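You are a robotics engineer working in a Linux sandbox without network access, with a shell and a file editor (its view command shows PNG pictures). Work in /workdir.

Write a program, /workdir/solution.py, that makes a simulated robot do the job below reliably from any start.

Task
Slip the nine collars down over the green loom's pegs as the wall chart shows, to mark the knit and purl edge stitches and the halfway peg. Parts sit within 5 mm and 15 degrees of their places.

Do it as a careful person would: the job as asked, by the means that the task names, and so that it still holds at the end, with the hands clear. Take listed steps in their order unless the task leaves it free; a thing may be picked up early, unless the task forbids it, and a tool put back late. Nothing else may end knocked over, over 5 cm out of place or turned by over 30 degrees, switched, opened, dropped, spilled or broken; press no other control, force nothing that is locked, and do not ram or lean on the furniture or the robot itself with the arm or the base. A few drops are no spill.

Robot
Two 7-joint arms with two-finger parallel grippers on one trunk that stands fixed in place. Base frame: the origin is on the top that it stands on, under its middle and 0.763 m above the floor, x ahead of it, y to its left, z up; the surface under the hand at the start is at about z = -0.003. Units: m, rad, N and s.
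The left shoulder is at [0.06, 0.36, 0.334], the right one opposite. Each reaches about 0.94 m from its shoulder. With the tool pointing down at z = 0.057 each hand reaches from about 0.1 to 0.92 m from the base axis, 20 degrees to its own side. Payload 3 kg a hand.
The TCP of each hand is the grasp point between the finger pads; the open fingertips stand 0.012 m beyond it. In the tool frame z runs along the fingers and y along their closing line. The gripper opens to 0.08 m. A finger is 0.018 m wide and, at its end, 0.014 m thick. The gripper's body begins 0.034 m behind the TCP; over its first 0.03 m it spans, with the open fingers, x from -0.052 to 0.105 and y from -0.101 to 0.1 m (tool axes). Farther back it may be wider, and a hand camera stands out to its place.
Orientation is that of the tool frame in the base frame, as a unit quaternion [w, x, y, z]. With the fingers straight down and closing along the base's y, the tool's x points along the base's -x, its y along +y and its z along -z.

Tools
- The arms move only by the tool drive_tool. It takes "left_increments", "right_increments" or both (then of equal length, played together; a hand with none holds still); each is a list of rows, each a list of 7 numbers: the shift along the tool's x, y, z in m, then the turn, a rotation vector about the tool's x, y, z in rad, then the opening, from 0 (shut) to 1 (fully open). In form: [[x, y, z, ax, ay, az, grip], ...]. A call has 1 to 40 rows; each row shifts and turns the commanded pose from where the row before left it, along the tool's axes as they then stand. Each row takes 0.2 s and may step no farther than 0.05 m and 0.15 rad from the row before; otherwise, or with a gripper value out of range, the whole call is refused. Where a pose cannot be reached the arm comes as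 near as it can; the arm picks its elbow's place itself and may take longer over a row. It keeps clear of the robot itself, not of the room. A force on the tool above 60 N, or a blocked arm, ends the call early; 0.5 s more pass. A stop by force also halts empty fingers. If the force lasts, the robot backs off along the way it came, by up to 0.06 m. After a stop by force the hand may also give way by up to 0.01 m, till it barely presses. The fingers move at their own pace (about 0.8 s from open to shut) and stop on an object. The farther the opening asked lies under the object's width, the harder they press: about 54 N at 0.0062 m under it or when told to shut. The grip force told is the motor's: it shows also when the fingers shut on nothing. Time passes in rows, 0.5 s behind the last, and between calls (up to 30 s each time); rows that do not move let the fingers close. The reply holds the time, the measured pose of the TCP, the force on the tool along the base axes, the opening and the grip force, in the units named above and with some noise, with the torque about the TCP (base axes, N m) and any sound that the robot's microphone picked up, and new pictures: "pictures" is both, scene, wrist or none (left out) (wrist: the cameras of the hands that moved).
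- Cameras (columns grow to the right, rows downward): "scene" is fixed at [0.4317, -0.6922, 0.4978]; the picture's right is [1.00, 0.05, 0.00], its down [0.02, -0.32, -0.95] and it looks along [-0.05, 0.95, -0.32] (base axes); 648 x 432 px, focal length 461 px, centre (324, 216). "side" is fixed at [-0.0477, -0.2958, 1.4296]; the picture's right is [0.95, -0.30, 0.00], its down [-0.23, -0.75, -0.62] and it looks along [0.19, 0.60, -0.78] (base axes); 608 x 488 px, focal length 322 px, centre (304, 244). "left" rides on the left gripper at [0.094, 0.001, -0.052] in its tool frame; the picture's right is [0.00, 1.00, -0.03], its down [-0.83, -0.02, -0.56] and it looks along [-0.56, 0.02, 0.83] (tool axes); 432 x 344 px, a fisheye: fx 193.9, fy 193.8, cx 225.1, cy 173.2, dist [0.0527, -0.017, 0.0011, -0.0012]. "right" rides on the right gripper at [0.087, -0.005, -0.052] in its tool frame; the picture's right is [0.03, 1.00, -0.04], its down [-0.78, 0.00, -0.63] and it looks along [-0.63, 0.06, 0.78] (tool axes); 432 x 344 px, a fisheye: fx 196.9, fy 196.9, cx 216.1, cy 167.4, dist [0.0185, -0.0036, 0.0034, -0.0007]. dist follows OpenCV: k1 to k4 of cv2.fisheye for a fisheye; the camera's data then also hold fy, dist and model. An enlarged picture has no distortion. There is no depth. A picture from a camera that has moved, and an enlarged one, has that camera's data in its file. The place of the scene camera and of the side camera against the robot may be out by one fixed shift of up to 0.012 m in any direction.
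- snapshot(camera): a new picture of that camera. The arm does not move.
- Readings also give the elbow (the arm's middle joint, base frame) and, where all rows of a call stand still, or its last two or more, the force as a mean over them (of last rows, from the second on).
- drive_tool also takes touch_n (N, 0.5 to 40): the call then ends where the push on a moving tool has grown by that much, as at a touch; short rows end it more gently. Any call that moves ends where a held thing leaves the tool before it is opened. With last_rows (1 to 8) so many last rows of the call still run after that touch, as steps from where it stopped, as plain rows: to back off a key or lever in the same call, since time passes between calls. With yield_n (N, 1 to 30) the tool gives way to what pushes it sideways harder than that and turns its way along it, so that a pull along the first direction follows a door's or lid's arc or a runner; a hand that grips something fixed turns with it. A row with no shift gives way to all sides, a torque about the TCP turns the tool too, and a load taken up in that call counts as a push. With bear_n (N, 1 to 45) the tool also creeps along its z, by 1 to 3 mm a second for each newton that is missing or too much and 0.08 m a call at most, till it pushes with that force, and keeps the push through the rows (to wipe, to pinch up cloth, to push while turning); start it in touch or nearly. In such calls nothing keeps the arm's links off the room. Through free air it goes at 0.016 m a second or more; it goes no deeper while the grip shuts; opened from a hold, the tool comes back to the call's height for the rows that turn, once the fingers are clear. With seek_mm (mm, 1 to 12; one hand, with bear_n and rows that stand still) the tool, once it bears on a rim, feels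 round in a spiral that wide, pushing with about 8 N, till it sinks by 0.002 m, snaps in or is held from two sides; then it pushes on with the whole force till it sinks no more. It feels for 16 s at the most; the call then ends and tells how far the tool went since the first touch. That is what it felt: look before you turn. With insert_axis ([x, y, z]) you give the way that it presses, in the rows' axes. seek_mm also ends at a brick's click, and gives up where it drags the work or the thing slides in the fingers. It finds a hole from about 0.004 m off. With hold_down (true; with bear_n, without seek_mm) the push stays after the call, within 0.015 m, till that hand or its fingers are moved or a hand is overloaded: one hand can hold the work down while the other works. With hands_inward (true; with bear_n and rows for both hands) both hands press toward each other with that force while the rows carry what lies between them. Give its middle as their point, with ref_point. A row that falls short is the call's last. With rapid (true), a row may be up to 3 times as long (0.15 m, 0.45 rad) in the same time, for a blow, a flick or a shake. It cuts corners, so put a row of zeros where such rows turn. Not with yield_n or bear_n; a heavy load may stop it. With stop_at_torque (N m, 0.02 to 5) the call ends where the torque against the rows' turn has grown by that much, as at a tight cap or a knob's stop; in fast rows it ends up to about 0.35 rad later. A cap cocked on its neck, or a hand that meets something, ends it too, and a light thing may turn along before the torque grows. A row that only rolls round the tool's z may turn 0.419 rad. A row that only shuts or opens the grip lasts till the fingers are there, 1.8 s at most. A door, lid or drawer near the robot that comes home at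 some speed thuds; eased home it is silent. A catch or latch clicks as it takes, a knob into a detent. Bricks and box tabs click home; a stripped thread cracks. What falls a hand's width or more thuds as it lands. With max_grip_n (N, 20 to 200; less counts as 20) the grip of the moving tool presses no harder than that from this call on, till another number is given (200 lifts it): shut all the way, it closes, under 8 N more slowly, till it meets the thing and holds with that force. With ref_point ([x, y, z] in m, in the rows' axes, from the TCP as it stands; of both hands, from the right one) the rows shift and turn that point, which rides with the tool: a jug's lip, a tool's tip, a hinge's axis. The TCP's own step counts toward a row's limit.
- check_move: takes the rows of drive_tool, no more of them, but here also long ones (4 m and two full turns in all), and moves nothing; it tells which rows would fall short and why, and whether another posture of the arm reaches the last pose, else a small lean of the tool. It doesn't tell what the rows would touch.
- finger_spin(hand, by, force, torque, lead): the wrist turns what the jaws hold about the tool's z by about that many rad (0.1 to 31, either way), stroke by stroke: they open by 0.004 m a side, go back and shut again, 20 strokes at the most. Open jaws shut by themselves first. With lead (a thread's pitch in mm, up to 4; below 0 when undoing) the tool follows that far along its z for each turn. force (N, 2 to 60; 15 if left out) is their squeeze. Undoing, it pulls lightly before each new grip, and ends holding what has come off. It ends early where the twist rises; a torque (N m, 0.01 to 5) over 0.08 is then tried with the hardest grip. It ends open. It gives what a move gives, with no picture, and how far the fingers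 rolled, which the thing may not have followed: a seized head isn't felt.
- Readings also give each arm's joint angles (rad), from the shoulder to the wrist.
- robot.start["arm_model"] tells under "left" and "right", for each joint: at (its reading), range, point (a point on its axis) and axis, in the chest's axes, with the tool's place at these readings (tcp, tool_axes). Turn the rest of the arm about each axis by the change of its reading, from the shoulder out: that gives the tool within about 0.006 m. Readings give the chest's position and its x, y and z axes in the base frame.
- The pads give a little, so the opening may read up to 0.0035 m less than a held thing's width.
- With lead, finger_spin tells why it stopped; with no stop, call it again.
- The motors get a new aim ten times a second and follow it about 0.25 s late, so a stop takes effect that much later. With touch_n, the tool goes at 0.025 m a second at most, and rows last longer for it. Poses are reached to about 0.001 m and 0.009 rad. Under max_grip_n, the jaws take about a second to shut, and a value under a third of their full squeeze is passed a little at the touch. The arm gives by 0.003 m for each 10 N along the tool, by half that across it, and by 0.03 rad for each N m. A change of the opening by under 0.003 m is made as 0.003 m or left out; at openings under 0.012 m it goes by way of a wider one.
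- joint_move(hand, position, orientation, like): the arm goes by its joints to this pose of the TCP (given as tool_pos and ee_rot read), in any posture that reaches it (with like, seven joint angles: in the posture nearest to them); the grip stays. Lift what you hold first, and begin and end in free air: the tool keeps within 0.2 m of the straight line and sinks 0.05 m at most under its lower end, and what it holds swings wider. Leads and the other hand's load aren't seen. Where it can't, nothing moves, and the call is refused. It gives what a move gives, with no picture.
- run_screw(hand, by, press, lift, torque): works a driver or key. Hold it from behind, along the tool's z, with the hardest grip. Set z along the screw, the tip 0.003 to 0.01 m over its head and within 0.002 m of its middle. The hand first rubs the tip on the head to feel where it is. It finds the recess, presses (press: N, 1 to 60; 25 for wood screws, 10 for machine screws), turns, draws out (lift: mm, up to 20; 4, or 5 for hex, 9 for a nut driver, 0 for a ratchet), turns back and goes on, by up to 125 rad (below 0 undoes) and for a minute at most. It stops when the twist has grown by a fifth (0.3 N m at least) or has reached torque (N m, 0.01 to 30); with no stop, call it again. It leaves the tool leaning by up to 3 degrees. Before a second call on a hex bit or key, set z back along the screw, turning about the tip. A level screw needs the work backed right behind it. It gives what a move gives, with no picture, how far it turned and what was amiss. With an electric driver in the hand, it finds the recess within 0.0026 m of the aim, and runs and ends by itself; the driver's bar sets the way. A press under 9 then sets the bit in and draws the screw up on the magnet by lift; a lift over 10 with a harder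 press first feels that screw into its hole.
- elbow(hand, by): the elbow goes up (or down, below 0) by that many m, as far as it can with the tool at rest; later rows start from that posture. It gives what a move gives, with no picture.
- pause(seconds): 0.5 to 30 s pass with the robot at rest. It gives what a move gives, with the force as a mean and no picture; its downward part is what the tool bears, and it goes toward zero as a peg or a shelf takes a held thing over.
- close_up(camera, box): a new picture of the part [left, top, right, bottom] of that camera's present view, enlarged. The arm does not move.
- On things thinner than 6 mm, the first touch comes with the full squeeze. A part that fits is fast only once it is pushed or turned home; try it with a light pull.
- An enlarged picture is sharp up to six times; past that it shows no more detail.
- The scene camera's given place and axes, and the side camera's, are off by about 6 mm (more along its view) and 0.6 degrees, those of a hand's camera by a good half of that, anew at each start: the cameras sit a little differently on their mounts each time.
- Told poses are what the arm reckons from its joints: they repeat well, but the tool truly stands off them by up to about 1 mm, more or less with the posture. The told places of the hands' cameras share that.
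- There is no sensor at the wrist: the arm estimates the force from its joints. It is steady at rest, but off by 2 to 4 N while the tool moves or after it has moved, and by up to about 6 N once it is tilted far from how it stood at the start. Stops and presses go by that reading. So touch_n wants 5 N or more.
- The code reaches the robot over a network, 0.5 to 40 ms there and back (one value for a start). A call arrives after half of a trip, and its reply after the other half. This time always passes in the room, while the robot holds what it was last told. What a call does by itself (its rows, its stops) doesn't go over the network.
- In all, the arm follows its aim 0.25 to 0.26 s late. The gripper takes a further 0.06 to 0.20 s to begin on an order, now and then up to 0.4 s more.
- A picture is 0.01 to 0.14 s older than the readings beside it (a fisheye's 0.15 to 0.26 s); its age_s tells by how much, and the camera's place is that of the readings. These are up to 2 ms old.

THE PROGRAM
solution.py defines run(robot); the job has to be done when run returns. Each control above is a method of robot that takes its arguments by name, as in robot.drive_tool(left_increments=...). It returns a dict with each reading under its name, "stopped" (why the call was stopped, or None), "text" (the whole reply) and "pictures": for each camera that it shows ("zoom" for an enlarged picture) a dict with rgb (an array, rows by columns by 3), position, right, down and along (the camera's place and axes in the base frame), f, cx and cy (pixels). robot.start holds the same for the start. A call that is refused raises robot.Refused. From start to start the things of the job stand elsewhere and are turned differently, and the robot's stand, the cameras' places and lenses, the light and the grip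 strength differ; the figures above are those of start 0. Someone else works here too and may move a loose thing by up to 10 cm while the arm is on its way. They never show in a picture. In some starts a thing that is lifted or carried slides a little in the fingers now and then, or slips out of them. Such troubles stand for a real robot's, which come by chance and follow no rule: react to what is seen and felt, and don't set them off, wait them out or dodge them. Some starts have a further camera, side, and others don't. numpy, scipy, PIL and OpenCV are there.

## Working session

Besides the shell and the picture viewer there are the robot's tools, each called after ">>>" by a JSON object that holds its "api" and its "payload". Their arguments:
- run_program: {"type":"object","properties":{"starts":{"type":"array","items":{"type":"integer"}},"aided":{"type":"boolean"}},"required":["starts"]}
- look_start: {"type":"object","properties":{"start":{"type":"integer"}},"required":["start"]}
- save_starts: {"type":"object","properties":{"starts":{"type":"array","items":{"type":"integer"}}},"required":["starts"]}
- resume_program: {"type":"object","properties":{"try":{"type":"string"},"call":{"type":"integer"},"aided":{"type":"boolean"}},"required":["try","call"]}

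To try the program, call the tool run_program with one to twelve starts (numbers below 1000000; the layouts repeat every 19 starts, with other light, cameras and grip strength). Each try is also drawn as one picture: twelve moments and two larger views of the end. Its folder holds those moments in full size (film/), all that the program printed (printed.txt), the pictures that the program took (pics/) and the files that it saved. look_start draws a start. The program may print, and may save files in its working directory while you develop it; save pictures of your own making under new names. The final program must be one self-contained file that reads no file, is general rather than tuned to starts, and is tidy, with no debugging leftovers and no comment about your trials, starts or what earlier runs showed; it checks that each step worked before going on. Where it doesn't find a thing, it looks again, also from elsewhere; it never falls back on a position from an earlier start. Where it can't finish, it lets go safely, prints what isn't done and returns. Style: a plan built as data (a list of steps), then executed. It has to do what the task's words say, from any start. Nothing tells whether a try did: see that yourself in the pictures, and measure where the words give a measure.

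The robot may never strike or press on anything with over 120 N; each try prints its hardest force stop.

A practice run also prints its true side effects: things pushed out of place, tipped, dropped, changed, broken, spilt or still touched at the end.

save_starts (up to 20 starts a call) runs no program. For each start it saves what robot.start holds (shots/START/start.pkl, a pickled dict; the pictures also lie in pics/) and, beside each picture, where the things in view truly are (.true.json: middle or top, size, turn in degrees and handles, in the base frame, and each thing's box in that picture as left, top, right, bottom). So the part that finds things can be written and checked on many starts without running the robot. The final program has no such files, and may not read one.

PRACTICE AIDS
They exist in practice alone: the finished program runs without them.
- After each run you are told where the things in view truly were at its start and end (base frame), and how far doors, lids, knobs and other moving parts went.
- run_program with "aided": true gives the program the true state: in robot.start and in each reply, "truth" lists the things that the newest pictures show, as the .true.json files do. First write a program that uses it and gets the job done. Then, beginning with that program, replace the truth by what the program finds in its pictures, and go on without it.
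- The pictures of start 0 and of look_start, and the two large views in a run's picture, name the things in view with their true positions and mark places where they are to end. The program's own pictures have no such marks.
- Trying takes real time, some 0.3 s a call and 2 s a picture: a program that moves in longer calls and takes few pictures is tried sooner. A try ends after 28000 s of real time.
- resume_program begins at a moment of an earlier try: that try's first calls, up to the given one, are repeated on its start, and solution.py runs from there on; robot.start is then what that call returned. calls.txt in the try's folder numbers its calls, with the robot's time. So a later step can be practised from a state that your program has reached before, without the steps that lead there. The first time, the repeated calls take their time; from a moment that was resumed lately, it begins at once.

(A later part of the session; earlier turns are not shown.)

>>> {"api": "run_program", "payload": {"starts": [2,9,10,1,14]}}

```text
start 2: the program ran to its end; ended at 1333 s after 986 calls; force stops 0; side effects: none; picture: runs/059_start2/film.png
truly, at the start (base frame, m): serpentine knitting loom middle [0.354, 0.109, 0.015], turned -84.0 degrees; knit peg collar middle [0.204, 0.004, 0.014], turned 2.0 degrees; purl peg collar middle [0.208, 0.046, 0.014], turned 47.0 degrees; knit peg collar middle [0.25, -0.011, 0.014], turned 67.0 degrees; purl peg collar middle [0.224, -0.115, 0.014], turned 119.0 degrees; knit peg collar middle [0.232, -0.089, 0.014], turned -10.0 degrees; purl peg collar middle [0.202, -0.028, 0.014], turned 152.0 degrees; knit peg collar middle [0.254, -0.069, 0.014], turned -102.0 degrees; purl peg collar middle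 [0.223, -0.052, 0.014], turned -163.0 degrees; halfway peg collar middle [0.254, -0.044, 0.014], turned 111.0 degrees; leftover yarn middle [0.657, -0.312, 0.016]; bead jar lid middle [0.77, -0.143, 0.086], turned -54.0 degrees; spot key middle [0.511, -0.204, 0.01], slid to -0.0 (shut 0.0, open 0.001); lamp key middle [0.516, -0.183, 0.01], slid to -0.0 (shut 0.0, open 0.001); lamp remote middle [0.516, -0.178, 0.003], turned -103.0 degrees; bead jar middle [0.77, -0.143, 0.044], turned -54.0 degrees
truly, at the end (base frame, m): serpentine knitting loom middle [0.355, 0.108, 0.015], turned -84.0 degrees; knit peg collar middle [0.204, 0.004, 0.014], turned 2.0 degrees; purl peg collar middle [0.208, 0.046, 0.014], turned 47.0 degrees; knit peg collar middle [0.25, -0.011, 0.014], turned 67.0 degrees; purl peg collar middle [0.224, -0.115, 0.014], turned 119.0 degrees; knit peg collar middle [0.232, -0.089, 0.014], turned -10.0 degrees; purl peg collar middle [0.202, -0.028, 0.014], turned 152.0 degrees; knit peg collar middle [0.254, -0.069, 0.014], turned -102.0 degrees; purl peg collar middle [0.223, -0.052, 0.014], turned -163.0 degrees; halfway peg collar middle [0.403, 0.165, 0.012], turned 2.0 degrees; crochet hook middle [0.589, 0.018, 0.0], turned -79.0 degrees; crochet hook middle [0.625, 0.009, 0.001], turned -88.0 degrees; pencil middle [0.652, 0.144, 0.001], turned 15.0 degrees; hook pot middle [0.696, 0.08, 0.041], turned -86.0 degrees; collar stand middle [0.236, -0.03, 0.009], turned -83.0 degrees; pattern sheet middle [0.627, 0.309, -0.003], its own corners [[0.535, 0.4, -0.003], [0.572, 0.193, -0.003], [0.718, 0.219, -0.003], [0.681, 0.426, -0.003]], 100% lying open
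truly, parts that move: spot key slides from 0 (shut) to 1 (open) mm: -0 at the start, -0 to -0 on the way, -0 at the end; lamp key slides from 0 (shut) to 1 (open) mm: -0 at the start, -0 to -0 on the way, -0 at the end; yarn scale tare button slides from 0 (shut) to 2 (open) mm: -0 at the start, -0 to -0 on the way, -0 at the end; count key slides from 0 (shut) to 1 (open) mm: -0 at the start, -0 to -0 on the way, -0 at the end; winder spindle turns from 0 (shut) to 360 (open) degrees: 0 at the start, 0 to 0 on the way, 0 at the end
Setback (halfway collar on peg 69): the collar has moved between the fingers
Setback (halfway collar on peg 69): the fingers do not feel the collar
Setback (halfway collar on peg 69): the collar has moved between the fingers
Setback (halfway collar on peg 69): the fingers do not feel the collar
Setback (halfway collar on peg 69): the collar does not show between the fingers
All nine collars are down on their pegs.

start 9: the program ran to its end; ended at 431 s after 324 calls; force stops 0; side effects: none; picture: runs/059_start9/film.png
truly, at the start (base frame, m): serpentine knitting loom middle [0.335, 0.245, 0.009], turned -81.0 degrees; knit peg collar middle [0.201, 0.142, 0.008], turned -64.0 degrees; purl peg collar middle [0.254, 0.071, 0.008], turned 17.0 degrees; knit peg collar middle [0.232, 0.145, 0.008], turned 128.0 degrees; purl peg collar middle [0.207, 0.054, 0.008], turned 156.0 degrees; knit peg collar middle [0.216, 0.079, 0.008], turned 124.0 degrees; purl peg collar middle [0.247, 0.105, 0.008], turned 112.0 degrees; knit peg collar middle [0.191, 0.198, 0.008], turned 121.0 degrees; purl peg collar middle [0.161, 0.162, -0.003], turned -78.0 degrees; halfway peg collar middle [0.19, 0.115, 0.008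], turned 48.0 degrees; lamp key middle [0.472, -0.054, 0.004], slid to -0.0 (shut 0.0, open 0.001); bead jar lid middle [0.719, 0.003, 0.08], turned -82.0 degrees; lamp remote middle [0.475, -0.05, -0.003], turned -132.0 degrees; spot key middle [0.458, -0.07, 0.004], slid to -0.0 (shut 0.0, open 0.001); bead jar middle [0.719, 0.003, 0.037], turned -82.0 degrees; crochet hook middle [0.569, 0.191, -0.006], turned -82.0 degrees
truly, at the end (base frame, m): serpentine knitting loom middle [0.335, 0.244, 0.009], turned -81.0 degrees; knit peg collar middle [0.201, 0.142, 0.008], turned -63.0 degrees; purl peg collar middle [0.255, 0.071, 0.008], turned 17.0 degrees; knit peg collar middle [0.232, 0.145, 0.008], turned 128.0 degrees; purl peg collar middle [0.207, 0.054, 0.008], turned 156.0 degrees; knit peg collar middle [0.216, 0.079, 0.008], turned 124.0 degrees; purl peg collar middle [0.247, 0.105, 0.008], turned 112.0 degrees; knit peg collar middle [0.191, 0.198, 0.008], turned 121.0 degrees; purl peg collar middle [0.161, 0.162, -0.003], turned -78.0 degrees; halfway peg collar middle [0.383, 0.305, 0.007], turned 30.0 degrees; crochet hook middle [0.569, 0.191, -0.006], turned -82.0 degrees; lamp remote middle [0.475, -0.05, -0.003], turned -132.0 degrees; crochet hook middle [0.623, 0.176, -0.005], turned -92.0 degrees; collar stand middle [0.22, 0.125, 0.003], turned -77.0 degrees; pencil middle [0.598, 0.315, -0.005], turned 11.0 degrees; bead jar lid middle [0.719, 0.003, 0.08], turned -82.0 degrees
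truly, parts that move: lamp key slides from 0 (shut) to 1 (open) mm: -0 at the start, -0 to -0 on the way, -0 at the end; spot key slides from 0 (shut) to 1 (open) mm: -0 at the start, -0 to -0 on the way, -0 at the end
Setback (halfway collar on peg 69): the collar does not show between the fingers
Setback (halfway collar on peg 69): the collar does not show between the fingers
All nine collars are down on their pegs.

start 10: the program ran to its end; ended at 782 s after 611 calls; force stops 0; side effects: none; picture: runs/059_start10/film.png
truly, at the start (base frame, m): serpentine knitting loom middle [0.364, 0.027, 0.014], turned -79.0 degrees; knit peg collar middle [0.247, -0.023, 0.013], turned 172.0 degrees; purl peg collar middle [0.247, -0.058, 0.013], turned 85.0 degrees; knit peg collar middle [0.275, -0.054, 0.013], turned 94.0 degrees; purl peg collar middle [0.217, -0.175, 0.0], turned 119.0 degrees; knit peg collar middle [0.253, -0.138, 0.013], turned 146.0 degrees; purl peg collar middle [0.279, -0.123, 0.013], turned 5.0 degrees; knit peg collar middle [0.254, -0.089, 0.013], turned -27.0 degrees; purl peg collar middle [0.262, -0.168, 0.013], turned -39.0 degrees; halfway peg collar middle [0.284, -0.153, 0.013], turned 8.0 degrees; ring stitch marker middle [0.357, -0.317, -0.004], turned -35.0 degrees; ring stitch marker middle [0.33, -0.311, -0.004], turned -28.0 degrees; knitted swatch middle [0.402, -0.44, 0.0], its own corners [[0.282, -0.368, 0.0], [0.322, -0.55, 0.001], [0.515, -0.509, 0.0], [0.475, -0.326, 0.0]], 100% lying open; coil stitch marker middle [0.292, -0.279, -0.004], turned -110.0 degrees; ring stitch marker middle [0.286, -0.344, -0.004], turned -93.0 degrees; oval stitch marker middle [0.279, -0.282, -0.004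], turned -81.0 degrees
truly, at the end (base frame, m): serpentine knitting loom middle [0.364, 0.027, 0.014], turned -80.0 degrees; knit peg collar middle [0.247, -0.023, 0.013], turned 172.0 degrees; purl peg collar middle [0.247, -0.058, 0.013], turned 85.0 degrees; knit peg collar middle [0.275, -0.054, 0.013], turned 94.0 degrees; purl peg collar middle [0.217, -0.175, 0.0], turned 119.0 degrees; knit peg collar middle [0.253, -0.138, 0.013], turned 146.0 degrees; purl peg collar middle [0.279, -0.123, 0.013], turned 5.0 degrees; knit peg collar middle [0.254, -0.089, 0.013], turned -27.0 degrees; purl peg collar middle [0.262, -0.168, 0.013], turned -39.0 degrees; halfway peg collar middle [0.41, 0.088, 0.011], turned -17.0 degrees; crochet hook middle [0.555, -0.005, -0.002], turned -61.0 degrees; pencil middle [0.616, 0.105, -0.001], turned 21.0 degrees; pattern sheet middle [0.61, 0.249, -0.004], its own corners [[0.511, 0.33, -0.004], [0.567, 0.128, -0.004], [0.71, 0.167, -0.004], [0.653, 0.37, -0.004]], 100% lying open; hook pot middle [0.727, 0.073, 0.047], turned -116.0 degrees; collar stand middle [0.258, -0.094, 0.008], turned -83.0 degrees; crochet hook middle [0.66, -0.095, 0.0], turned -101.0 degrees
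truly, parts that move: yarn scale tare button slides from 0 (shut) to 2 (open) mm: -0 at the start, -0 to -0 on the way, -0 at the end
Setback (halfway collar on peg 69): the collar does not show between the fingers
Setback (halfway collar on peg 69): the fingers do not feel the collar
Setback (halfway collar on peg 69): the collar has moved between the fingers
All nine collars are down on their pegs.

start 1: the program ran to its end; ended at 1069 s after 802 calls; force stops 0; side effects: none; picture: runs/059_start1/film.png
truly, at the start (base frame, m): serpentine knitting loom middle [0.416, 0.113, 0.012], turned -93.0 degrees; purl peg collar middle [0.285, -0.005, 0.011], turned 156.0 degrees; purl peg collar middle [0.277, -0.04, 0.011], turned -93.0 degrees; spot key middle [0.546, -0.231, 0.008], slid to -0.0 (shut 0.0, open 0.001); lamp key middle [0.558, -0.213, 0.008], slid to -0.0 (shut 0.0, open 0.001); lamp remote middle [0.56, -0.208, 0.001], turned -122.0 degrees; bead jar lid middle [0.735, -0.178, 0.084], turned -100.0 degrees; leftover yarn middle [0.63, -0.354, 0.013]; bead jar middle [0.735, -0.178, 0.042], turned -100.0 degrees; pattern sheet middle [0.672, 0.271, -0.005], its own corners [[0.589, 0.369, -0.005], [0.608, 0.16, -0.005], [0.755, 0.173, -0.005], [0.737, 0.382, -0.005]], 100% lying open; ring stitch marker middle [0.333, -0.246, -0.004], turned -15.0 degrees; winder spindle middle [0.701, -0.524, 0.075], turned to 0.0 degrees (shut 0.0, open 360.0); crochet hook middle [0.584, 0.027, -0.002], turned -88.0 degrees; knitted swatch middle [0.342, -0.368, 0.0], its own corners [[0.237, -0.275, 0.0], [0.242, -0.461, 0.001], [0.44, -0.456, 0.0], [0.434, -0.269, 0.0]], 100% lying open; pencil middle [0.703, 0.117, -0.001],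 turned -17.0 degrees; crochet hook middle [0.638, 0.034, -0.001], turned -71.0 degrees
truly, at the end (base frame, m): serpentine knitting loom middle [0.415, 0.113, 0.012], turned -93.0 degrees; knit peg collar middle [0.209, -0.023, -0.001], turned 101.0 degrees; purl peg collar middle [0.247, -0.02, 0.011], turned 148.0 degrees; knit peg collar middle [0.255, 0.007, 0.011], turned 19.0 degrees; purl peg collar middle [0.285, -0.005, 0.011], turned 156.0 degrees; knit peg collar middle [0.225, 0.066, -0.001], turned -135.0 degrees; purl peg collar middle [0.277, -0.04, 0.011], turned -93.0 degrees; knit peg collar middle [0.269, -0.061, 0.011], turned -24.0 degrees; purl peg collar middle [0.216, -0.109, -0.001], turned 148.0 degrees; halfway peg collar middle [0.468, 0.158, 0.01], turned 158.0 degrees; crochet hook middle [0.584, 0.027, -0.002], turned -88.0 degrees; crochet hook middle [0.638, 0.034, -0.001], turned -71.0 degrees; collar stand middle [0.263, -0.018, 0.006], turned -83.0 degrees; pencil middle [0.703, 0.117, -0.001], turned -17.0 degrees; pattern sheet middle [0.672, 0.271, -0.005], its own corners [[0.589, 0.369, -0.005], [0.608, 0.16, -0.005], [0.755, 0.173, -0.005], [0.737, 0.382, -0.005]], 100% lying open; hook pot middle [0.736, 0.038, 0.04], turned -96.0 degrees
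truly, parts that move: spot key slides from 0 (shut) to 1 (open) mm: -0 at the start, -0 to -0 on the way, -0 at the end; lamp key slides from 0 (shut) to 1 (open) mm: -0 at the start, -0 to -0 on the way, -0 at the end; winder spindle turns from 0 (shut) to 360 (open) degrees: 0 at the start, 0 to 0 on the way, 0 at the end; count key slides from 0 (shut) to 1 (open) mm: -0 at the start, -0 to -0 on the way, -0 at the end; notions box lid turns from 0 (shut) to 115 (open) degrees: -0 at the start, -0 to -0 on the way, -0 at the end; yarn scale tare button slides from 0 (shut) to 2 (open) mm: -0 at the start, -0 to -0 on the way, -0 at the end
Setback (halfway collar on peg 69): the collar has moved between the fingers
Setback (halfway collar on peg 69): the collar has moved between the fingers
Setback (halfway collar on peg 69): the fingers do not feel the collar
All nine collars are down on their pegs.

start 14: the program ran to its end; ended at 1351 s after 908 calls; force stops 0; side effects: none; picture: runs/059_start14/film.png
truly, at the start (base frame, m): serpentine knitting loom middle [0.434, 0.25, 0.015], turned -103.0 degrees; knit peg collar middle [0.231, 0.163, 0.002], turned 83.0 degrees; purl peg collar middle [0.297, 0.121, 0.013], turned -53.0 degrees; knit peg collar middle [0.31, 0.177, 0.013], turned -31.0 degrees; purl peg collar middle [0.321, 0.219, 0.013], turned 22.0 degrees; knit peg collar middle [0.269, 0.125, 0.013], turned -136.0 degrees; purl peg collar middle [0.23, 0.087, 0.002], turned 8.0 degrees; knit peg collar middle [0.282, 0.219, 0.013], turned 171.0 degrees; purl peg collar middle [0.249, 0.233, 0.002], turned 128.0 degrees; halfway peg collar middle [0.276, 0.19, 0.013], turned -180.0 degrees; bead jar lid middle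 [0.695, -0.136, 0.088], turned -105.0 degrees; crochet hook middle [0.656, 0.066, 0.003], turned -107.0 degrees; hook pot middle [0.75, 0.115, 0.048], turned -97.0 degrees; crochet hook middle [0.617, 0.079, 0.002], turned -99.0 degrees; notions dish middle [0.726, -0.009, 0.014], turned -129.0 degrees; bead jar middle [0.695, -0.136, 0.045], turned -105.0 degrees
truly, at the end (base frame, m): serpentine knitting loom middle [0.433, 0.251, 0.015], turned -104.0 degrees; halfway peg collar middle [0.492, 0.283, 0.012], turned -35.0 degrees; collar stand middle [0.291, 0.187, 0.009], turned -100.0 degrees; crochet hook middle [0.617, 0.079, 0.002], turned -99.0 degrees; spot key middle [0.496, -0.102, 0.011], slid to -0.0 (shut 0.0, open 0.001); crochet hook middle [0.656, 0.066, 0.003], turned -107.0 degrees; lamp key middle [0.517, -0.097, 0.011], slid to -0.0 (shut 0.0, open 0.001); lamp remote middle [0.522, -0.095, 0.005], turned -167.0 degrees; pencil middle [0.714, 0.213, 0.002], turned -3.0 degrees; hook pot middle [0.75, 0.115, 0.048], turned -97.0 degrees; notions dish middle [0.726, -0.009, 0.014], turned -129.0 degrees; bead jar lid middle [0.695, -0.136, 0.088], turned -105.0 degrees; bead jar middle [0.695, -0.136, 0.045], turned -105.0 degrees; knitted swatch middle [0.279, -0.188, 0.003], its own corners [[0.2, -0.073, 0.003], [0.159, -0.254, 0.004], [0.352, -0.298, 0.003], [0.393, -0.116, 0.003]], 100% lying open; blocking board middle [0.29, -0.816, 0.068], turned -101.0 degrees; pattern sheet middle [0.758, 0.348, -0.001], its own corners [[0.702, 0.463, -0.001], [0.668, 0.256, -0.001], [0.814, 0.232, -0.001], [0.848, 0.439, -0.001]], 100% lying open
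truly, parts that move: spot key slides from 0 (shut) to 1 (open) mm: -0 at the start, -0 to -0 on the way, -0 at the end; lamp key slides from 0 (shut) to 1 (open) mm: -0 at the start, -0 to -0 on the way, -0 at the end; winder crank turns from 0 (shut) to 360 (open) degrees: 0 at the start, 0 to 0 on the way, 0 at the end; count key slides from 0 (shut) to 1 (open) mm: -0 at the start, -0 to -0 on the way, -0 at the end; winder spindle turns from 0 (shut) to 360 (open) degrees: 0 at the start, 0 to 0 on the way, 0 at the end; yarn scale tare button slides from 0 (shut) to 2 (open) mm: -0 at the start, -0 to -0 on the way, -0 at the end
Setback (halfway collar on peg 69): the collar does not show between the fingers
Setback (halfway collar on peg 69): the collar has moved between the fingers
Setback (halfway collar on peg 69): the fingers do not feel the collar
All nine collars are down on their pegs.
```

```bash
cd /workdir && ls && ls src dev && wc -l src/*.py && ls runs | tail -20
```

```text
dev
pics
runs
shots
solution.py
solution_v3.py
src
src_v1
src_v2
src_v3
src_v3b
src_v4a
start0
summ.py
v
dev:
D.pkl
LO.pkl
M.npy
P.npy
R.pkl
T.pkl
base0.py
brief.py
c1.py
c2.py
c3.py
c4.py
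c5.py
c6.py
c7.py
c8.py
c9.py
cl.py
drop.py
e1.py
e2.py
e3.py
e4.py
ed.py
fin.py
fp.py
h2.py
he.npy
hv.py
lib.py
m1.py
m2.py
m3.py
m4.py
m5.py
mid.py
mont.py
ms.py
ov.py
ph.py
ph2.py
phys1.py
phys2.py
phys3.py
pk.npy
pp.py
rel.py
res.py
res69.py
s1.py
s2.py
s3.py
s4.py
s5.py
s6.py
s7.py
s8.py
sh.py
show.py
slot.py
st.py
t1.py
t2.py
t3.py
t4.py
t5.py
t6.py
un.py
uv.py
v1.py
vis0.py
wrap.py
x.npy

src:
p1_base.py
p2_arm.py
p3_loom.py
p4_collars.py
p5_grasp.py
p6_job.py
rail.txt
  259 src/p1_base.py
  237 src/p2_arm.py
  210 src/p3_loom.py
  185 src/p4_collars.py
   74 src/p5_grasp.py
  598 src/p6_job.py
 1563 total
056_start16
056_start2
056_start9
057_start10
057_start124
057_start16
057_start2
057_start7
057_start9
058_start12
058_start124
058_start2
058_start4
058_start7
058_start9
059_start1
059_start10
059_start14
059_start2
059_start9
```

```bash
cd /workdir && cat src/p1*.py src/p2*.py
```

```text
"""Slip nine collars over the pegs of the serpentine loom, as the wall chart shows."""
from contextlib import suppress
from dataclasses import dataclass, replace
from functools import cached_property
from itertools import islice, product

import cv2
import numpy as np
from scipy import ndimage, optimize
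from scipy.spatial import KDTree
from scipy.spatial.transform import Rotation

MM = 0.001
UP = np.array([0.0, 0.0, 1.0])
GRAIN = 0.02 ** 2  # edge energy that counts as picture noise

# The wall chart: which peg gets which mark, counted from the arrow, and the marks' colours.
CHART = {1: "knit", 2: "purl", 3: "knit", 4: "purl",
         134: "knit", 135: "purl", 136: "knit", 137: "purl", 69: "halfway"}
COLOURS = {"knit": "purple", "purl": "white", "halfway": "orange"}

# Shapes at nominal size; the scale of the set is measured on the loom.
# RAIL holds peg places 0 to 68 about the loom's middle; places 69 to 137 lie opposite them.
# Place 0 bears the arrow instead of a peg.
RAIL = MM * np.array([
    (49.8, -51.8), (67.4, -53.6), (84.8, -54.2), (102.9, -53.3), (120.7, -51.2), (138.0, -48.1),
    (155.1, -43.4), (170.7, -37.4), (186.0, -31.0), (201.1, -22.9), (215.4, -13.8), (228.9, -3.5),
    (241.0, 8.5), (251.3, 22.2), (259.2, 37.0), (264.3, 53.7), (264.4, 70.6), (259.8, 86.6),
    (251.6, 101.4), (239.6, 113.4), (225.2, 122.2), (208.4, 128.6), (191.9, 132.7), (175.1, 134.0),
    (159.3, 133.9), (142.3, 132.2), (125.0, 129.3), (108.9, 125.4), (92.4, 119.8), (76.5, 112.8),
    (61.4, 104.1), (47.9, 93.3), (34.7, 81.3), (22.7, 68.1), (12.0, 54.5), (3.6, 39.5),
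    (-5.6, 22.8), (-12.6, 6.4), (-19.0, -10.6), (-27.1, -26.4), (-36.6, -41.4), (-47.5, -55.2),
    (-59.9, -68.0), (-73.4, -79.3), (-88.3, -88.6), (-104.5, -96.0), (-120.0, -101.1),
    (-137.3, -105.0), (-154.4, -107.7), (-171.2, -108.9), (-188.3, -107.6), (-204.4, -103.3),
    (-219.6, -96.0), (-231.5, -83.4), (-236.4, -68.3), (-233.8, -51.0), (-226.0, -36.2),
    (-215.2, -23.1), (-202.5, -12.0), (-188.2, -2.5), (-173.3, 5.6), (-156.9, 12.6), (-141.9, 18.3),
    (-124.5, 22.7), (-106.6, 25.5), (-88.9, 26.2), (-71.7, 26.2), (-53.8, 26.0), (-41.9, 37.1)])
PLACES = np.concatenate([RAIL, -RAIL])
HALF, COUNT = len(RAIL), len(PLACES)
MIDDLE_PEG = 37  # it and the peg opposite flank the loom's middle
HEAD_R, HEAD_Z, RAIL_R, RAIL_Z, WEB_Z = 2.5 * MM, 33.1 * MM, 8 * MM, 11.5 * MM, 8 * MM
COLLAR_R, MOUTH_R, COLLAR_H = 6 * MM, 3.8 * MM, 8 * MM
STAND_SIZE, STAND_Z, PIN_Z, PIN_R = np.array([164.3, 66.1]) * MM, 12.2 * MM, 22.7 * MM, 2.2 * MM
PINS = 16 * MM * np.array([(along, 1 if along % 2 else -1) for along in range(-4, 5)])

# The fingers, in the tool frame.
FULL_GAP, TIP_Z, FINGER_HALF_WIDTH, FINGER_THICK = 80 * MM, 12.2 * MM, 9 * MM, 14.4 * MM
HAND_BALLS = MM * np.array([*((0, y, -50, 30) for y in range(-100, 101, 50)),  # x, y, z, radius
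                            (110, 0, -50, 30), (0, 0, -280, 70)])
HAND_CORNERS = MM * np.array([(-9, 0, 12.2), (-54, 0, -39), (-18, 0, -37)])  # tip, box, body
PAD_EDGES = MM * np.array([
    [(8.75, 9.36, -4.5), (8.75, 9.36, 8.0)], [(7.0, 7.75, -5.9), (-7.0, 7.75, -5.9)],
    [(7.5, 2.0, 10.82), (7.5, 8.5, 10.95)], [(-8.75, 1.5, -5.2), (-8.75, 7.0, -5.36)]])

# The collars are soft: they are gripped by position, so that their holes stay open.
SQUEEZES = MM * np.array([1.55, 1.9, 1.7, 2.3])
PLAY, RELEASE_PLAY, TIP_LIFT = 4 * MM, 6 * MM, 1.5 * MM
RIGHTING_TILT = 0.84  # turns a collar that lay on its side far enough to fall on its face

TRIES, STEP_TRIES, ROUNDS = 4, 6, 3  # tries of a move, of a step and of the whole plan
PATIENCE = 30  # after so many setbacks, a step gets only one try in a round


class Failed(Exception):
    """A step did not work."""


class OutOfReach(Failed):
    """The arm in use cannot get to a place."""


class Slipped(Failed):
    """The fingers felt their hold give way."""


# ---------------------------------------------------------------- geometry and pictures

def norm(v):
    return np.linalg.norm(v, axis=-1)


def unit(v):
    return v / (norm(v)[..., None] + 1e-12)


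def heading(angle):
    return np.array([np.cos(angle), np.sin(angle), 0.0])


def at_height(point, z):
    return np.array([point[0], point[1], z])


def turn(vector):
    return Rotation.from_rotvec(vector).as_matrix()


def tool_axes(yaw, tilt=0.0):
    """Fingers down, the camera facing along yaw; tilt raises the camera's side."""
    return turn([0, 0, yaw]) @ turn([0, tilt, 0]) @ np.diag([-1.0, 1.0, -1.0])


def lattice(reach, step):
    """All offsets within +-reach along x, y and z."""
    axes = [step * np.arange(-round(r / step), round(r / step) + 1) for r in reach]
    return np.stack(np.meshgrid(*axes, indexing="ij"), -1)


class View:
    """A picture with its camera's place and axes, and the tool pose it was taken from."""

    def __init__(self, picture, place, axes, tcp=None, tool=None):
        self.picture, self.rgb = picture, np.asarray(picture["rgb"], np.uint8)
        self.place, self.axes, self.tcp, self.tool = place, axes, tcp, tool

    def project(self, points):
        lens, v = self.picture, (points - self.place) @ self.axes.T
        if "dist" in lens:
            radius = norm(v[..., :2]) + 1e-12
            angle = np.arctan2(radius, v[..., 2])
            gain = angle * np.polyval([*lens["dist"][::-1], 1], angle ** 2) / radius
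        else:
            gain = 1 / np.maximum(v[..., 2], 1e-4)
        focal = [lens["f"], lens.get("fy", lens["f"])]
        return v[..., :2] * gain[..., None] * focal + [lens["cx"] - 0.5, lens["cy"] - 0.5]

    def shows(self, points, margin=2):
        pixels = self.project(points)
        return ((pixels > margin) & (pixels < np.array(self.rgb.shape[1::-1]) - 1 - margin)).all(-1)

    @staticmethod
    def read(image, pixels):
        """The image's channels at these pixels."""
        where = np.moveaxis(pixels[..., ::-1], -1, 0)
        return np.stack([ndimage.map_coordinates(image[..., c], where, order=1, mode="nearest")
                         for c in range(image.shape[2])], -1)

    @cached_property
    def tone(self):
        return np.log(cv2.GaussianBlur(self.rgb.astype(np.float32), (0, 0), 1.0) + 15)

    def tones(self, points):
        return self.read(self.tone, self.project(points))

    @cached_property
    def edges(self):
        """Per pixel: the colour edge's doubled direction (two channels) and its energy."""
        gx = cv2.Sobel(self.tone, -1, 1, 0, scale=1 / 8)
        gy = cv2.Sobel(self.tone, -1, 0, 1, scale=1 / 8)
        xx, yy, xy = (gx * gx).sum(-1), (gy * gy).sum(-1), (gx * gy).sum(-1)
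        return np.dstack([xx - yy, 2 * xy, xx + yy])

    @cached_property
    def directions(self):
        """The doubled directions, of length near 1 where an edge stands out of the local noise."""
        energy = self.edges[..., 2]
        noise = ndimage.minimum_filter(cv2.blur(energy, (9, 9)), 41)
        return self.edges[..., :2] / (energy + np.clip(3 * noise, GRAIN / 16, GRAIN))[..., None]

    def trace(self, outline):
        """Pixels of an outline (points, tangents), its normals there, and these doubled."""
        points, tangents = outline
        pixels = self.project(points)
        tx, ty = unit(self.project(points + 1e-5 * tangents) - pixels).T
        return pixels, np.stack([-ty, tx], -1), np.stack([ty * ty - tx * tx, -2 * tx * ty], -1)

    def match(self, outline, shifts, slack=0):
        """How well the outline lies on edges (up to 1) when moved by each of these shifts."""
        pixels, _, doubled = self.trace(outline)
        pixels = np.rint(np.clip(pixels, -300, 800)).astype(int)
        kernel = np.zeros((*np.ptp(pixels, axis=0)[::-1] + 1, 2), np.float32)
        np.add.at(kernel, tuple((pixels - pixels.min(0)).T[::-1]), doubled / len(pixels))
        middle = outline[0].mean(0)
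        moves = self.project(middle + shifts) - self.project(middle)
        moves = np.rint(np.clip(moves, -200, 200)).astype(int)
        low, high = moves.reshape(-1, 2).min(0) - slack, moves.reshape(-1, 2).max(0) + slack
        window = cv2.warpAffine(self.directions, np.c_[np.eye(2), -pixels.min(0) - low],
                                (np.ptp(pixels, axis=0) + 1 + high - low).tolist())
        total = cv2.matchTemplate(window, kernel, cv2.TM_CCORR)
        total = 0.9 * ndimage.maximum_filter(total, 2 * slack + 1) + 0.1 * total
        return total[moves[..., 1] - low[1], moves[..., 0] - low[0]]


def agreement(views, outline):
    """The mean match of outline(view) where it is."""
    return float(np.mean([view.match(outline(view), np.zeros((1, 3))) for view in views]))


def best_shift(views, outline, reach, step):
    """The shift that lays outline(view) on the edges of all views, and its match."""
    shifts = lattice(reach, step).reshape(-1, 3)
    match = np.mean([view.match(outline(view), shifts, 1) for view in views], 0)
    return shifts[match.argmax()], float(match.max())


def drift(view, outline, reach):
    """The shift across the line of sight that lays an outline on the edges, and its match."""
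    shifts = lattice([*reach, 0], 0.1 * MM).reshape(-1, 3) @ view.axes
    match = view.match(outline, shifts)
    return shifts[match.argmax()], float(match.max())


def fit_outline(views, outline, guess, spread, searches=(5, 3, 2)):
    """Adjust the parameters of outline(view, x), known to +-spread, to the nearest edges."""
    guess, spread = np.asarray(guess, float), np.asarray(spread, float)
    change = np.zeros(len(guess))
    for search in searches:
        x, rows, misses, weights = guess + change * spread, [], [], []
        steps = np.linspace(-search, search, 31)
        for view in views:
            shape = outline(view, x)
            pixels, normals, doubled = view.trace(shape)
            edges = view.read(view.edges, pixels[:, None] + steps[:, None] * normals[:, None])
            energy = np.maximum((edges[..., :2] * doubled[:, None]).sum(-1), 1e-9)
            peak = steps[(np.sqrt(energy) * np.exp(-0.5 * (steps / search) ** 2)).argmax(1)]
            energy *= abs(steps - peak[:, None]) <= 1.5
            strength = energy.max(1)
            crest = np.maximum(energy - 0.6 * strength[:, None], 0)
            misses.append(crest @ steps / crest.sum(1))
            weights.append(view.shows(shape[0]) * strength / (strength + GRAIN))
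            rows.append(np.stack([
                ((view.project(outline(view, x + 1e-3 * dx)[0]) - pixels) * normals).sum(-1) / 1e-3
                for dx in np.diag(spread)], -1))
        rows, misses, weights = map(np.concatenate, (rows, misses, weights))
        step = np.zeros(len(guess))
        for width in search * np.array([1, 0.5, 0.3, 0.3]):
            weighted = rows.T * weights / (1 + ((misses - rows @ step) / width) ** 2)
            step = np.linalg.solve(weighted @ rows + np.eye(len(guess)), weighted @ misses - change)
        change += step
    return guess + change * spread


def pad_outline(side, gap):
    """The edges of one black finger pad, in the tool frame."""
    start, span = PAD_EDGES[:, 0], PAD_EDGES[:, 1] - PAD_EDGES[:, 0]
    points = start + np.linspace(0, 1, 12)[:, None, None] * span + [0, gap / 2, 0]
    return points.reshape(-1, 3) * [1, side, 1], np.tile(unit(span), (12, 1)) * [1, side, 1]


def arc(centre, radius, first, second, angles):
    cos, sin = np.cos(angles)[:, None], np.sin(angles)[:, None]
    return centre + radius * (cos * first + sin * second), cos * second - sin * first


def joined(parts):
    return tuple(map(np.concatenate, zip(*parts)))


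def peg_outline(view, head, scale, stem=True):
    """The silhouette of a peg's ball head and, if wanted, of its tapered stem."""
    sight = unit(head - view.place)
    across = unit(np.cross(sight, UP))
    parts = [arc(head, HEAD_R * scale, across, np.cross(across, sight),
                 np.linspace(-0.6, np.pi + 0.6, 18 if stem else 40))]
    if stem:
        depth = np.linspace(5, 17, 6)[:, None] * MM
        parts += [(head + scale * (side * (1.55 * MM + 0.025 * depth) * across - depth * UP),
                   np.tile(UP, (6, 1))) for side in (-1, 1)]
    return joined(parts)


# ---------------------------------------------------------------- arms

class Arm:
    """One arm with its gripper and hand camera."""

    def __init__(self, robot, name):
        self.robot, self.name, self.reading = robot, name, robot.start
        self.side, self.key = 1 if name == "left" else -1, name + "_increments"
        self.shoulder = np.add(robot.start["arm_model"][name]["point"][0],
                               robot.start["chest position"])
        self.aim, self.aim_axes = self.tcp, self.axes  # the commanded pose, as far as it is known
        self.aim_doubt, self.aim_samples = MM, 1
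        self.yaw = float(np.arctan2(-self.axes[1, 0], -self.axes[0, 0]))
        self.tilt, self.opening, self.resting = 0.0, FULL_GAP, True
        self.lens = robot.start["pictures"][name]
        self.told_place = (self.lens["position"] - self.tcp) @ self.axes
        self.told_axes = self.camera_axes(self.lens) @ self.axes
        self.eye_place, self.eye_axes, self.calibrated = self.told_place, self.told_axes, False

    @staticmethod
    def camera_axes(picture):
        return Rotation.from_matrix([picture[k] for k in ("right", "down", "along")]).as_matrix()

    @property
    def tcp(self):
        return np.array(self.reading[self.name + "_tool_pos"])

    @property
    def axes(self):
        return Rotation.from_quat(np.roll(self.reading[self.name + "_ee_rot"], -1)).as_matrix()

    @property
    def gap(self):
        return self.reading[self.name + "_finger_gap"]

    def bearing(self, point):
        return float(np.arctan2(point[1] - self.shoulder[1], point[0] - self.shoulder[0]))

    def yaws(self, point, count):
        """The yaws that the wrist can take over this point."""
        return self.bearing(point) - 0.8 * self.side + np.linspace(-2.3, 2.3, count)

    def strain(self, point):
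        """How far the point lies outside the ring in which the arm works at ease."""
        return max(abs(norm((point - self.shoulder)[:2]) - 0.54) - 0.2, 0.0)

    def allows(self, tcp, yaw, tilt=0.0):
        """Whether the hand can be there, clear of the mast and both arms' bases."""
        balls = tcp + HAND_BALLS[:, :3] @ tool_axes(yaw, tilt).T
        columns = np.array([np.zeros(2), self.shoulder[:2], self.shoulder[:2] * [1, -1]])
        room = norm(np.maximum(balls[:, None, :2] - columns, [0, -np.inf])) - [0.06, 0.095, 0.095]
        return self.strain(tcp) < 0.045 and (room > HAND_BALLS[:, 3:]).all()

    def can_take(self, poses):
        """Whether the arm can travel to the first of these poses and on through the others."""
        rows, _ = self.rows(self.route(*poses[0]) + poses[1:], pace=0.2, turn_pace=0.6)
        return "would fall short" not in self.robot.check_move(**{self.key: rows})["text"]

    def vantage(self, point, beyond, swing, tilt, sides):
        """Poses with the TCP about so far beyond the point and so far to either side of it."""
        wanted = self.bearing(point) + swing
        shifts = lattice([0.1, 0.1, 0], 0.025).reshape(-1, 3)
        options = sorted(product(shifts, self.yaws(point, 24)),
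                         key=lambda option: norm(option[0]) + 0.01 * abs(option[1] - wanted))
        options = ([(point + shift + beyond * heading(yaw) + side * heading(yaw + np.pi / 2),
                     yaw, tilt) for side in sides] for shift, yaw in options)
        allowed = (poses for poses in options if all(self.allows(*pose) for pose in poses))
        for poses in islice(allowed, 0, 60, 3):
            poses.sort(key=lambda pose: norm(pose[0] - self.aim))
            if self.can_take(poses):
                return poses
        raise OutOfReach("a place to look at is out of reach")

    def route(self, tcp, yaw, tilt):
        """Waypoints to a pose that turn the hand only well in front of the robot."""
        ends = [(self.aim, self.yaw, self.tilt), (np.array(tcp), yaw, tilt)]
        if abs(yaw - self.yaw) < 0.3 and norm(tcp - self.aim) < 0.1:
            return ends[1:]
        return [(np.maximum(place, [0.26, -1, -1]), *angles)
                for place, *angles in ends if place[0] < 0.26] + ends[1:]

    def rows(self, waypoints, pace, turn_pace=0.11):
        """Rows of drive_tool through waypoints (tcp, yaw, tilt) from the commanded pose."""
        rows, place, axes = [], self.aim, self.aim_axes
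        start = np.array([*self.aim, self.yaw, self.tilt])
        for tcp, yaw, tilt in waypoints:
            end = np.array([*tcp, yaw, tilt])
            count = int(max(norm((end - start)[:3]) / pace, norm((end - start)[3:]) / turn_pace))
            for pose in np.linspace(start, end, count + 2)[1:]:
                spin = Rotation.from_matrix(axes.T @ tool_axes(*pose[3:])).as_rotvec()
                spin *= min(1.0, 1.3 * turn_pace / (norm(spin) + 1e-12))
                row = np.r_[(pose[:3] - place) @ axes, spin, self.opening / FULL_GAP]
                rows.append(row.tolist())
                place, axes = pose[:3], axes @ turn(spin)
            start = end
        return rows, axes

    def follow(self, waypoints, pace=0.03, **options):
        """Drive through the waypoints; returns the failure that stopped the arm, or None."""
        rows, axes = self.rows(waypoints, pace)
        begun = self.yaw
        for first in range(0, len(rows), 40):
            self.reading = self.robot.drive_tool(**{self.key: rows[first:first + 40]}, **options)
            if self.reading["stopped"]:
                break
        self.aim_doubt = np.hypot(self.aim_doubt, 0.005 * norm(waypoints[-1][0] - self.aim))
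        self.aim, self.yaw, self.tilt = waypoints[-1]
        self.aim_axes, self.resting = axes, False
        askew = Rotation.from_matrix(axes.T @ self.axes).magnitude()
        if self.reading["stopped"] or norm(self.tcp - self.aim) > 5 * MM or askew > 0.05:
            stopped = self.reading["stopped"] or "the arm fell short"
            self.take_aim_from_reading((begun + self.yaw) / 2)
            return (Slipped if "left the tool" in stopped else Failed)(stopped)
        return None

    def take_aim_from_reading(self, rough_yaw):
        self.aim, self.aim_axes, self.aim_doubt, self.aim_samples = self.tcp, self.axes, 5 * MM, 0
        yaw = np.arctan2(-self.axes[0, 1], self.axes[1, 1])
        self.yaw = rough_yaw + (yaw - rough_yaw + np.pi) % (2 * np.pi) - np.pi
        self.tilt = float(np.arcsin(self.axes[2, 0]))

    def go(self, waypoints, pace=0.03):
        stopped = self.follow(waypoints, pace)
        if stopped:
            raise stopped

    def rise(self, z):
        if self.aim[2] < z - 2 * MM:
            self.go([(at_height(self.aim, z), self.yaw, self.tilt)], 0.012)

    def travel(self, tcp, yaw, tilt=0.0):
        self.go(self.route(tcp, yaw, tilt))

    def lower(self, tcp, pace=2 * MM):
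        """Feel down to a place from right above it; returns how far above it the tool stopped."""
        self.rest()
        for _ in range(TRIES):
            way = [(place, self.yaw, self.tilt) for place in (at_height(tcp, self.aim[2]), tcp)]
            stopped = self.follow(way, pace, touch_n=8)
            self.rest()
            if not isinstance(stopped, Slipped):
                break
        return self.tcp[2] - tcp[2]

    def rest(self):
        """Let the arm settle, and learn from the reading where it is commanded to be."""
        if not self.resting:
            self.reading, self.resting = self.robot.pause(seconds=0.6), True
            trust = 1 / (1 + (0.5 * MM / self.aim_doubt) ** 2)
            self.aim = self.aim + trust * (self.tcp - self.aim)
            self.aim_doubt *= np.sqrt(1 - trust)
            self.aim_samples = min(self.aim_samples + 1, 6)
            askew = Rotation.from_matrix(self.aim_axes.T @ self.axes).as_rotvec()
            self.aim_axes = self.aim_axes @ turn(askew / self.aim_samples)

    def grip(self, opening):
        """Move the fingers; True once they are there and, if they shut, press on something."""
        shutting, self.opening = opening < self.opening, opening
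        self.reading = self.robot.drive_tool(**{self.key: [[0.0] * 6 + [opening / FULL_GAP]] * 3})
        if self.reading["stopped"]:
            self.take_aim_from_reading(self.yaw)
        return self.settles(pressing=shutting)

    def settles(self, pressing):
        """Wait for the fingers to reach their opening and, if asked, to press steadily there."""
        gaps = []
        for _ in range(10):
            felt = self.reading[self.name + "_gripper_force"] > 0.45
            there = abs(self.gap - self.opening) < 1.5 * MM and (felt or not pressing)
            gaps = gaps[-2:] + [self.gap] if there else []
            if len(gaps) >= (3 if pressing else 1) and np.ptp(gaps) < 0.25 * MM:
                return True
            self.reading = self.robot.pause(seconds=0.7)
        return False

    def view_of(self, picture):
        tool = self.camera_axes(picture).T @ self.told_axes
        tcp = picture["position"] - tool @ self.told_place
        return View(picture, tcp + tool @ self.eye_place, self.eye_axes @ tool.T, tcp, tool)

    def snapshot(self):
        self.rest()
        return self.view_of(self.robot.snapshot(camera=self.name)["pictures"][self.name])

    def look(self, point, radius):
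        """An enlarged view of what lies within radius of the point."""
        self.rest()
        camera = View(self.lens, self.tcp + self.axes @ self.eye_place, self.eye_axes @ self.axes.T)
        angle = np.arctan2(radius, norm(point - camera.place))
        half = int(np.clip(self.lens["f"] * angle, 24, 150))
        middle = np.clip(camera.project(point), half, np.array(camera.rgb.shape[1::-1]) - half)
        box = [int(v) for v in (*(middle - half), *(middle + half))]
        return self.view_of(self.robot.close_up(camera=self.name, box=box)["pictures"]["zoom"])

    def look_at_hold(self, held):
        return self.look(self.tcp + self.axes @ held.centre, 0.03)

    def look_from(self, poses, point, radius):
        for pose in poses:
            self.travel(*pose)
            yield self.look(point, radius)

    def look_down(self, point, swing):
        """A view of about a hand's length around the point, from right above it."""
        poses = self.vantage(point + 0.125 * UP, 0.074, swing, tilt=0.3, sides=[0])
        return next(self.look_from(poses, point, 0.105))

    def look_twice(self, point, radius, swing):
        """Two close views of the point from places side by side."""
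        poses = self.vantage(point + 0.065 * UP, 0.04, swing, tilt=0.0, sides=[-0.028, 0.028])
        return list(self.look_from(poses, point, radius))

    def calibrate(self):
        """Correct the camera's mounting by where it sees the open finger pads."""
        pads = [pad_outline(side, FULL_GAP - 0.1 * MM) for side in (1, -1)]
        pictures = [self.look(self.tcp + self.axes @ points.mean(0), 21 * MM).picture
                    for points, _ in pads]
        place, axes, match = fit_mounting(pictures, pads, self.told_place, self.told_axes)
        if match < 0.6:
            raise Failed(f"the {self.name} camera does not make out its fingers")
        self.eye_place, self.eye_axes, self.calibrated = place, axes, True


def fit_mounting(pictures, pads, place, axes):
    """The camera's place and axes in the tool frame that explain pictures of the two pads."""
    views = {View(picture, place, axes): pad for picture, pad in zip(pictures, pads)}

    def outline(view, x):
        points, tangents = views[view]
        return points @ turn(x[3:]).T + x[:3], tangents

    shift, _ = best_shift(views, views.get, [15 * MM, 9 * MM, 15 * MM], 0.3 * MM)
    x = fit_outline(views, outline, [*shift, 0, 0, 0], [2 * MM] * 3 + [0.003] * 3)
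    match = min(agreement([view], lambda v: outline(v, x)) for view in views)
    return (place - x[:3]) @ turn(x[3:]), axes @ turn(x[3:]), match
```

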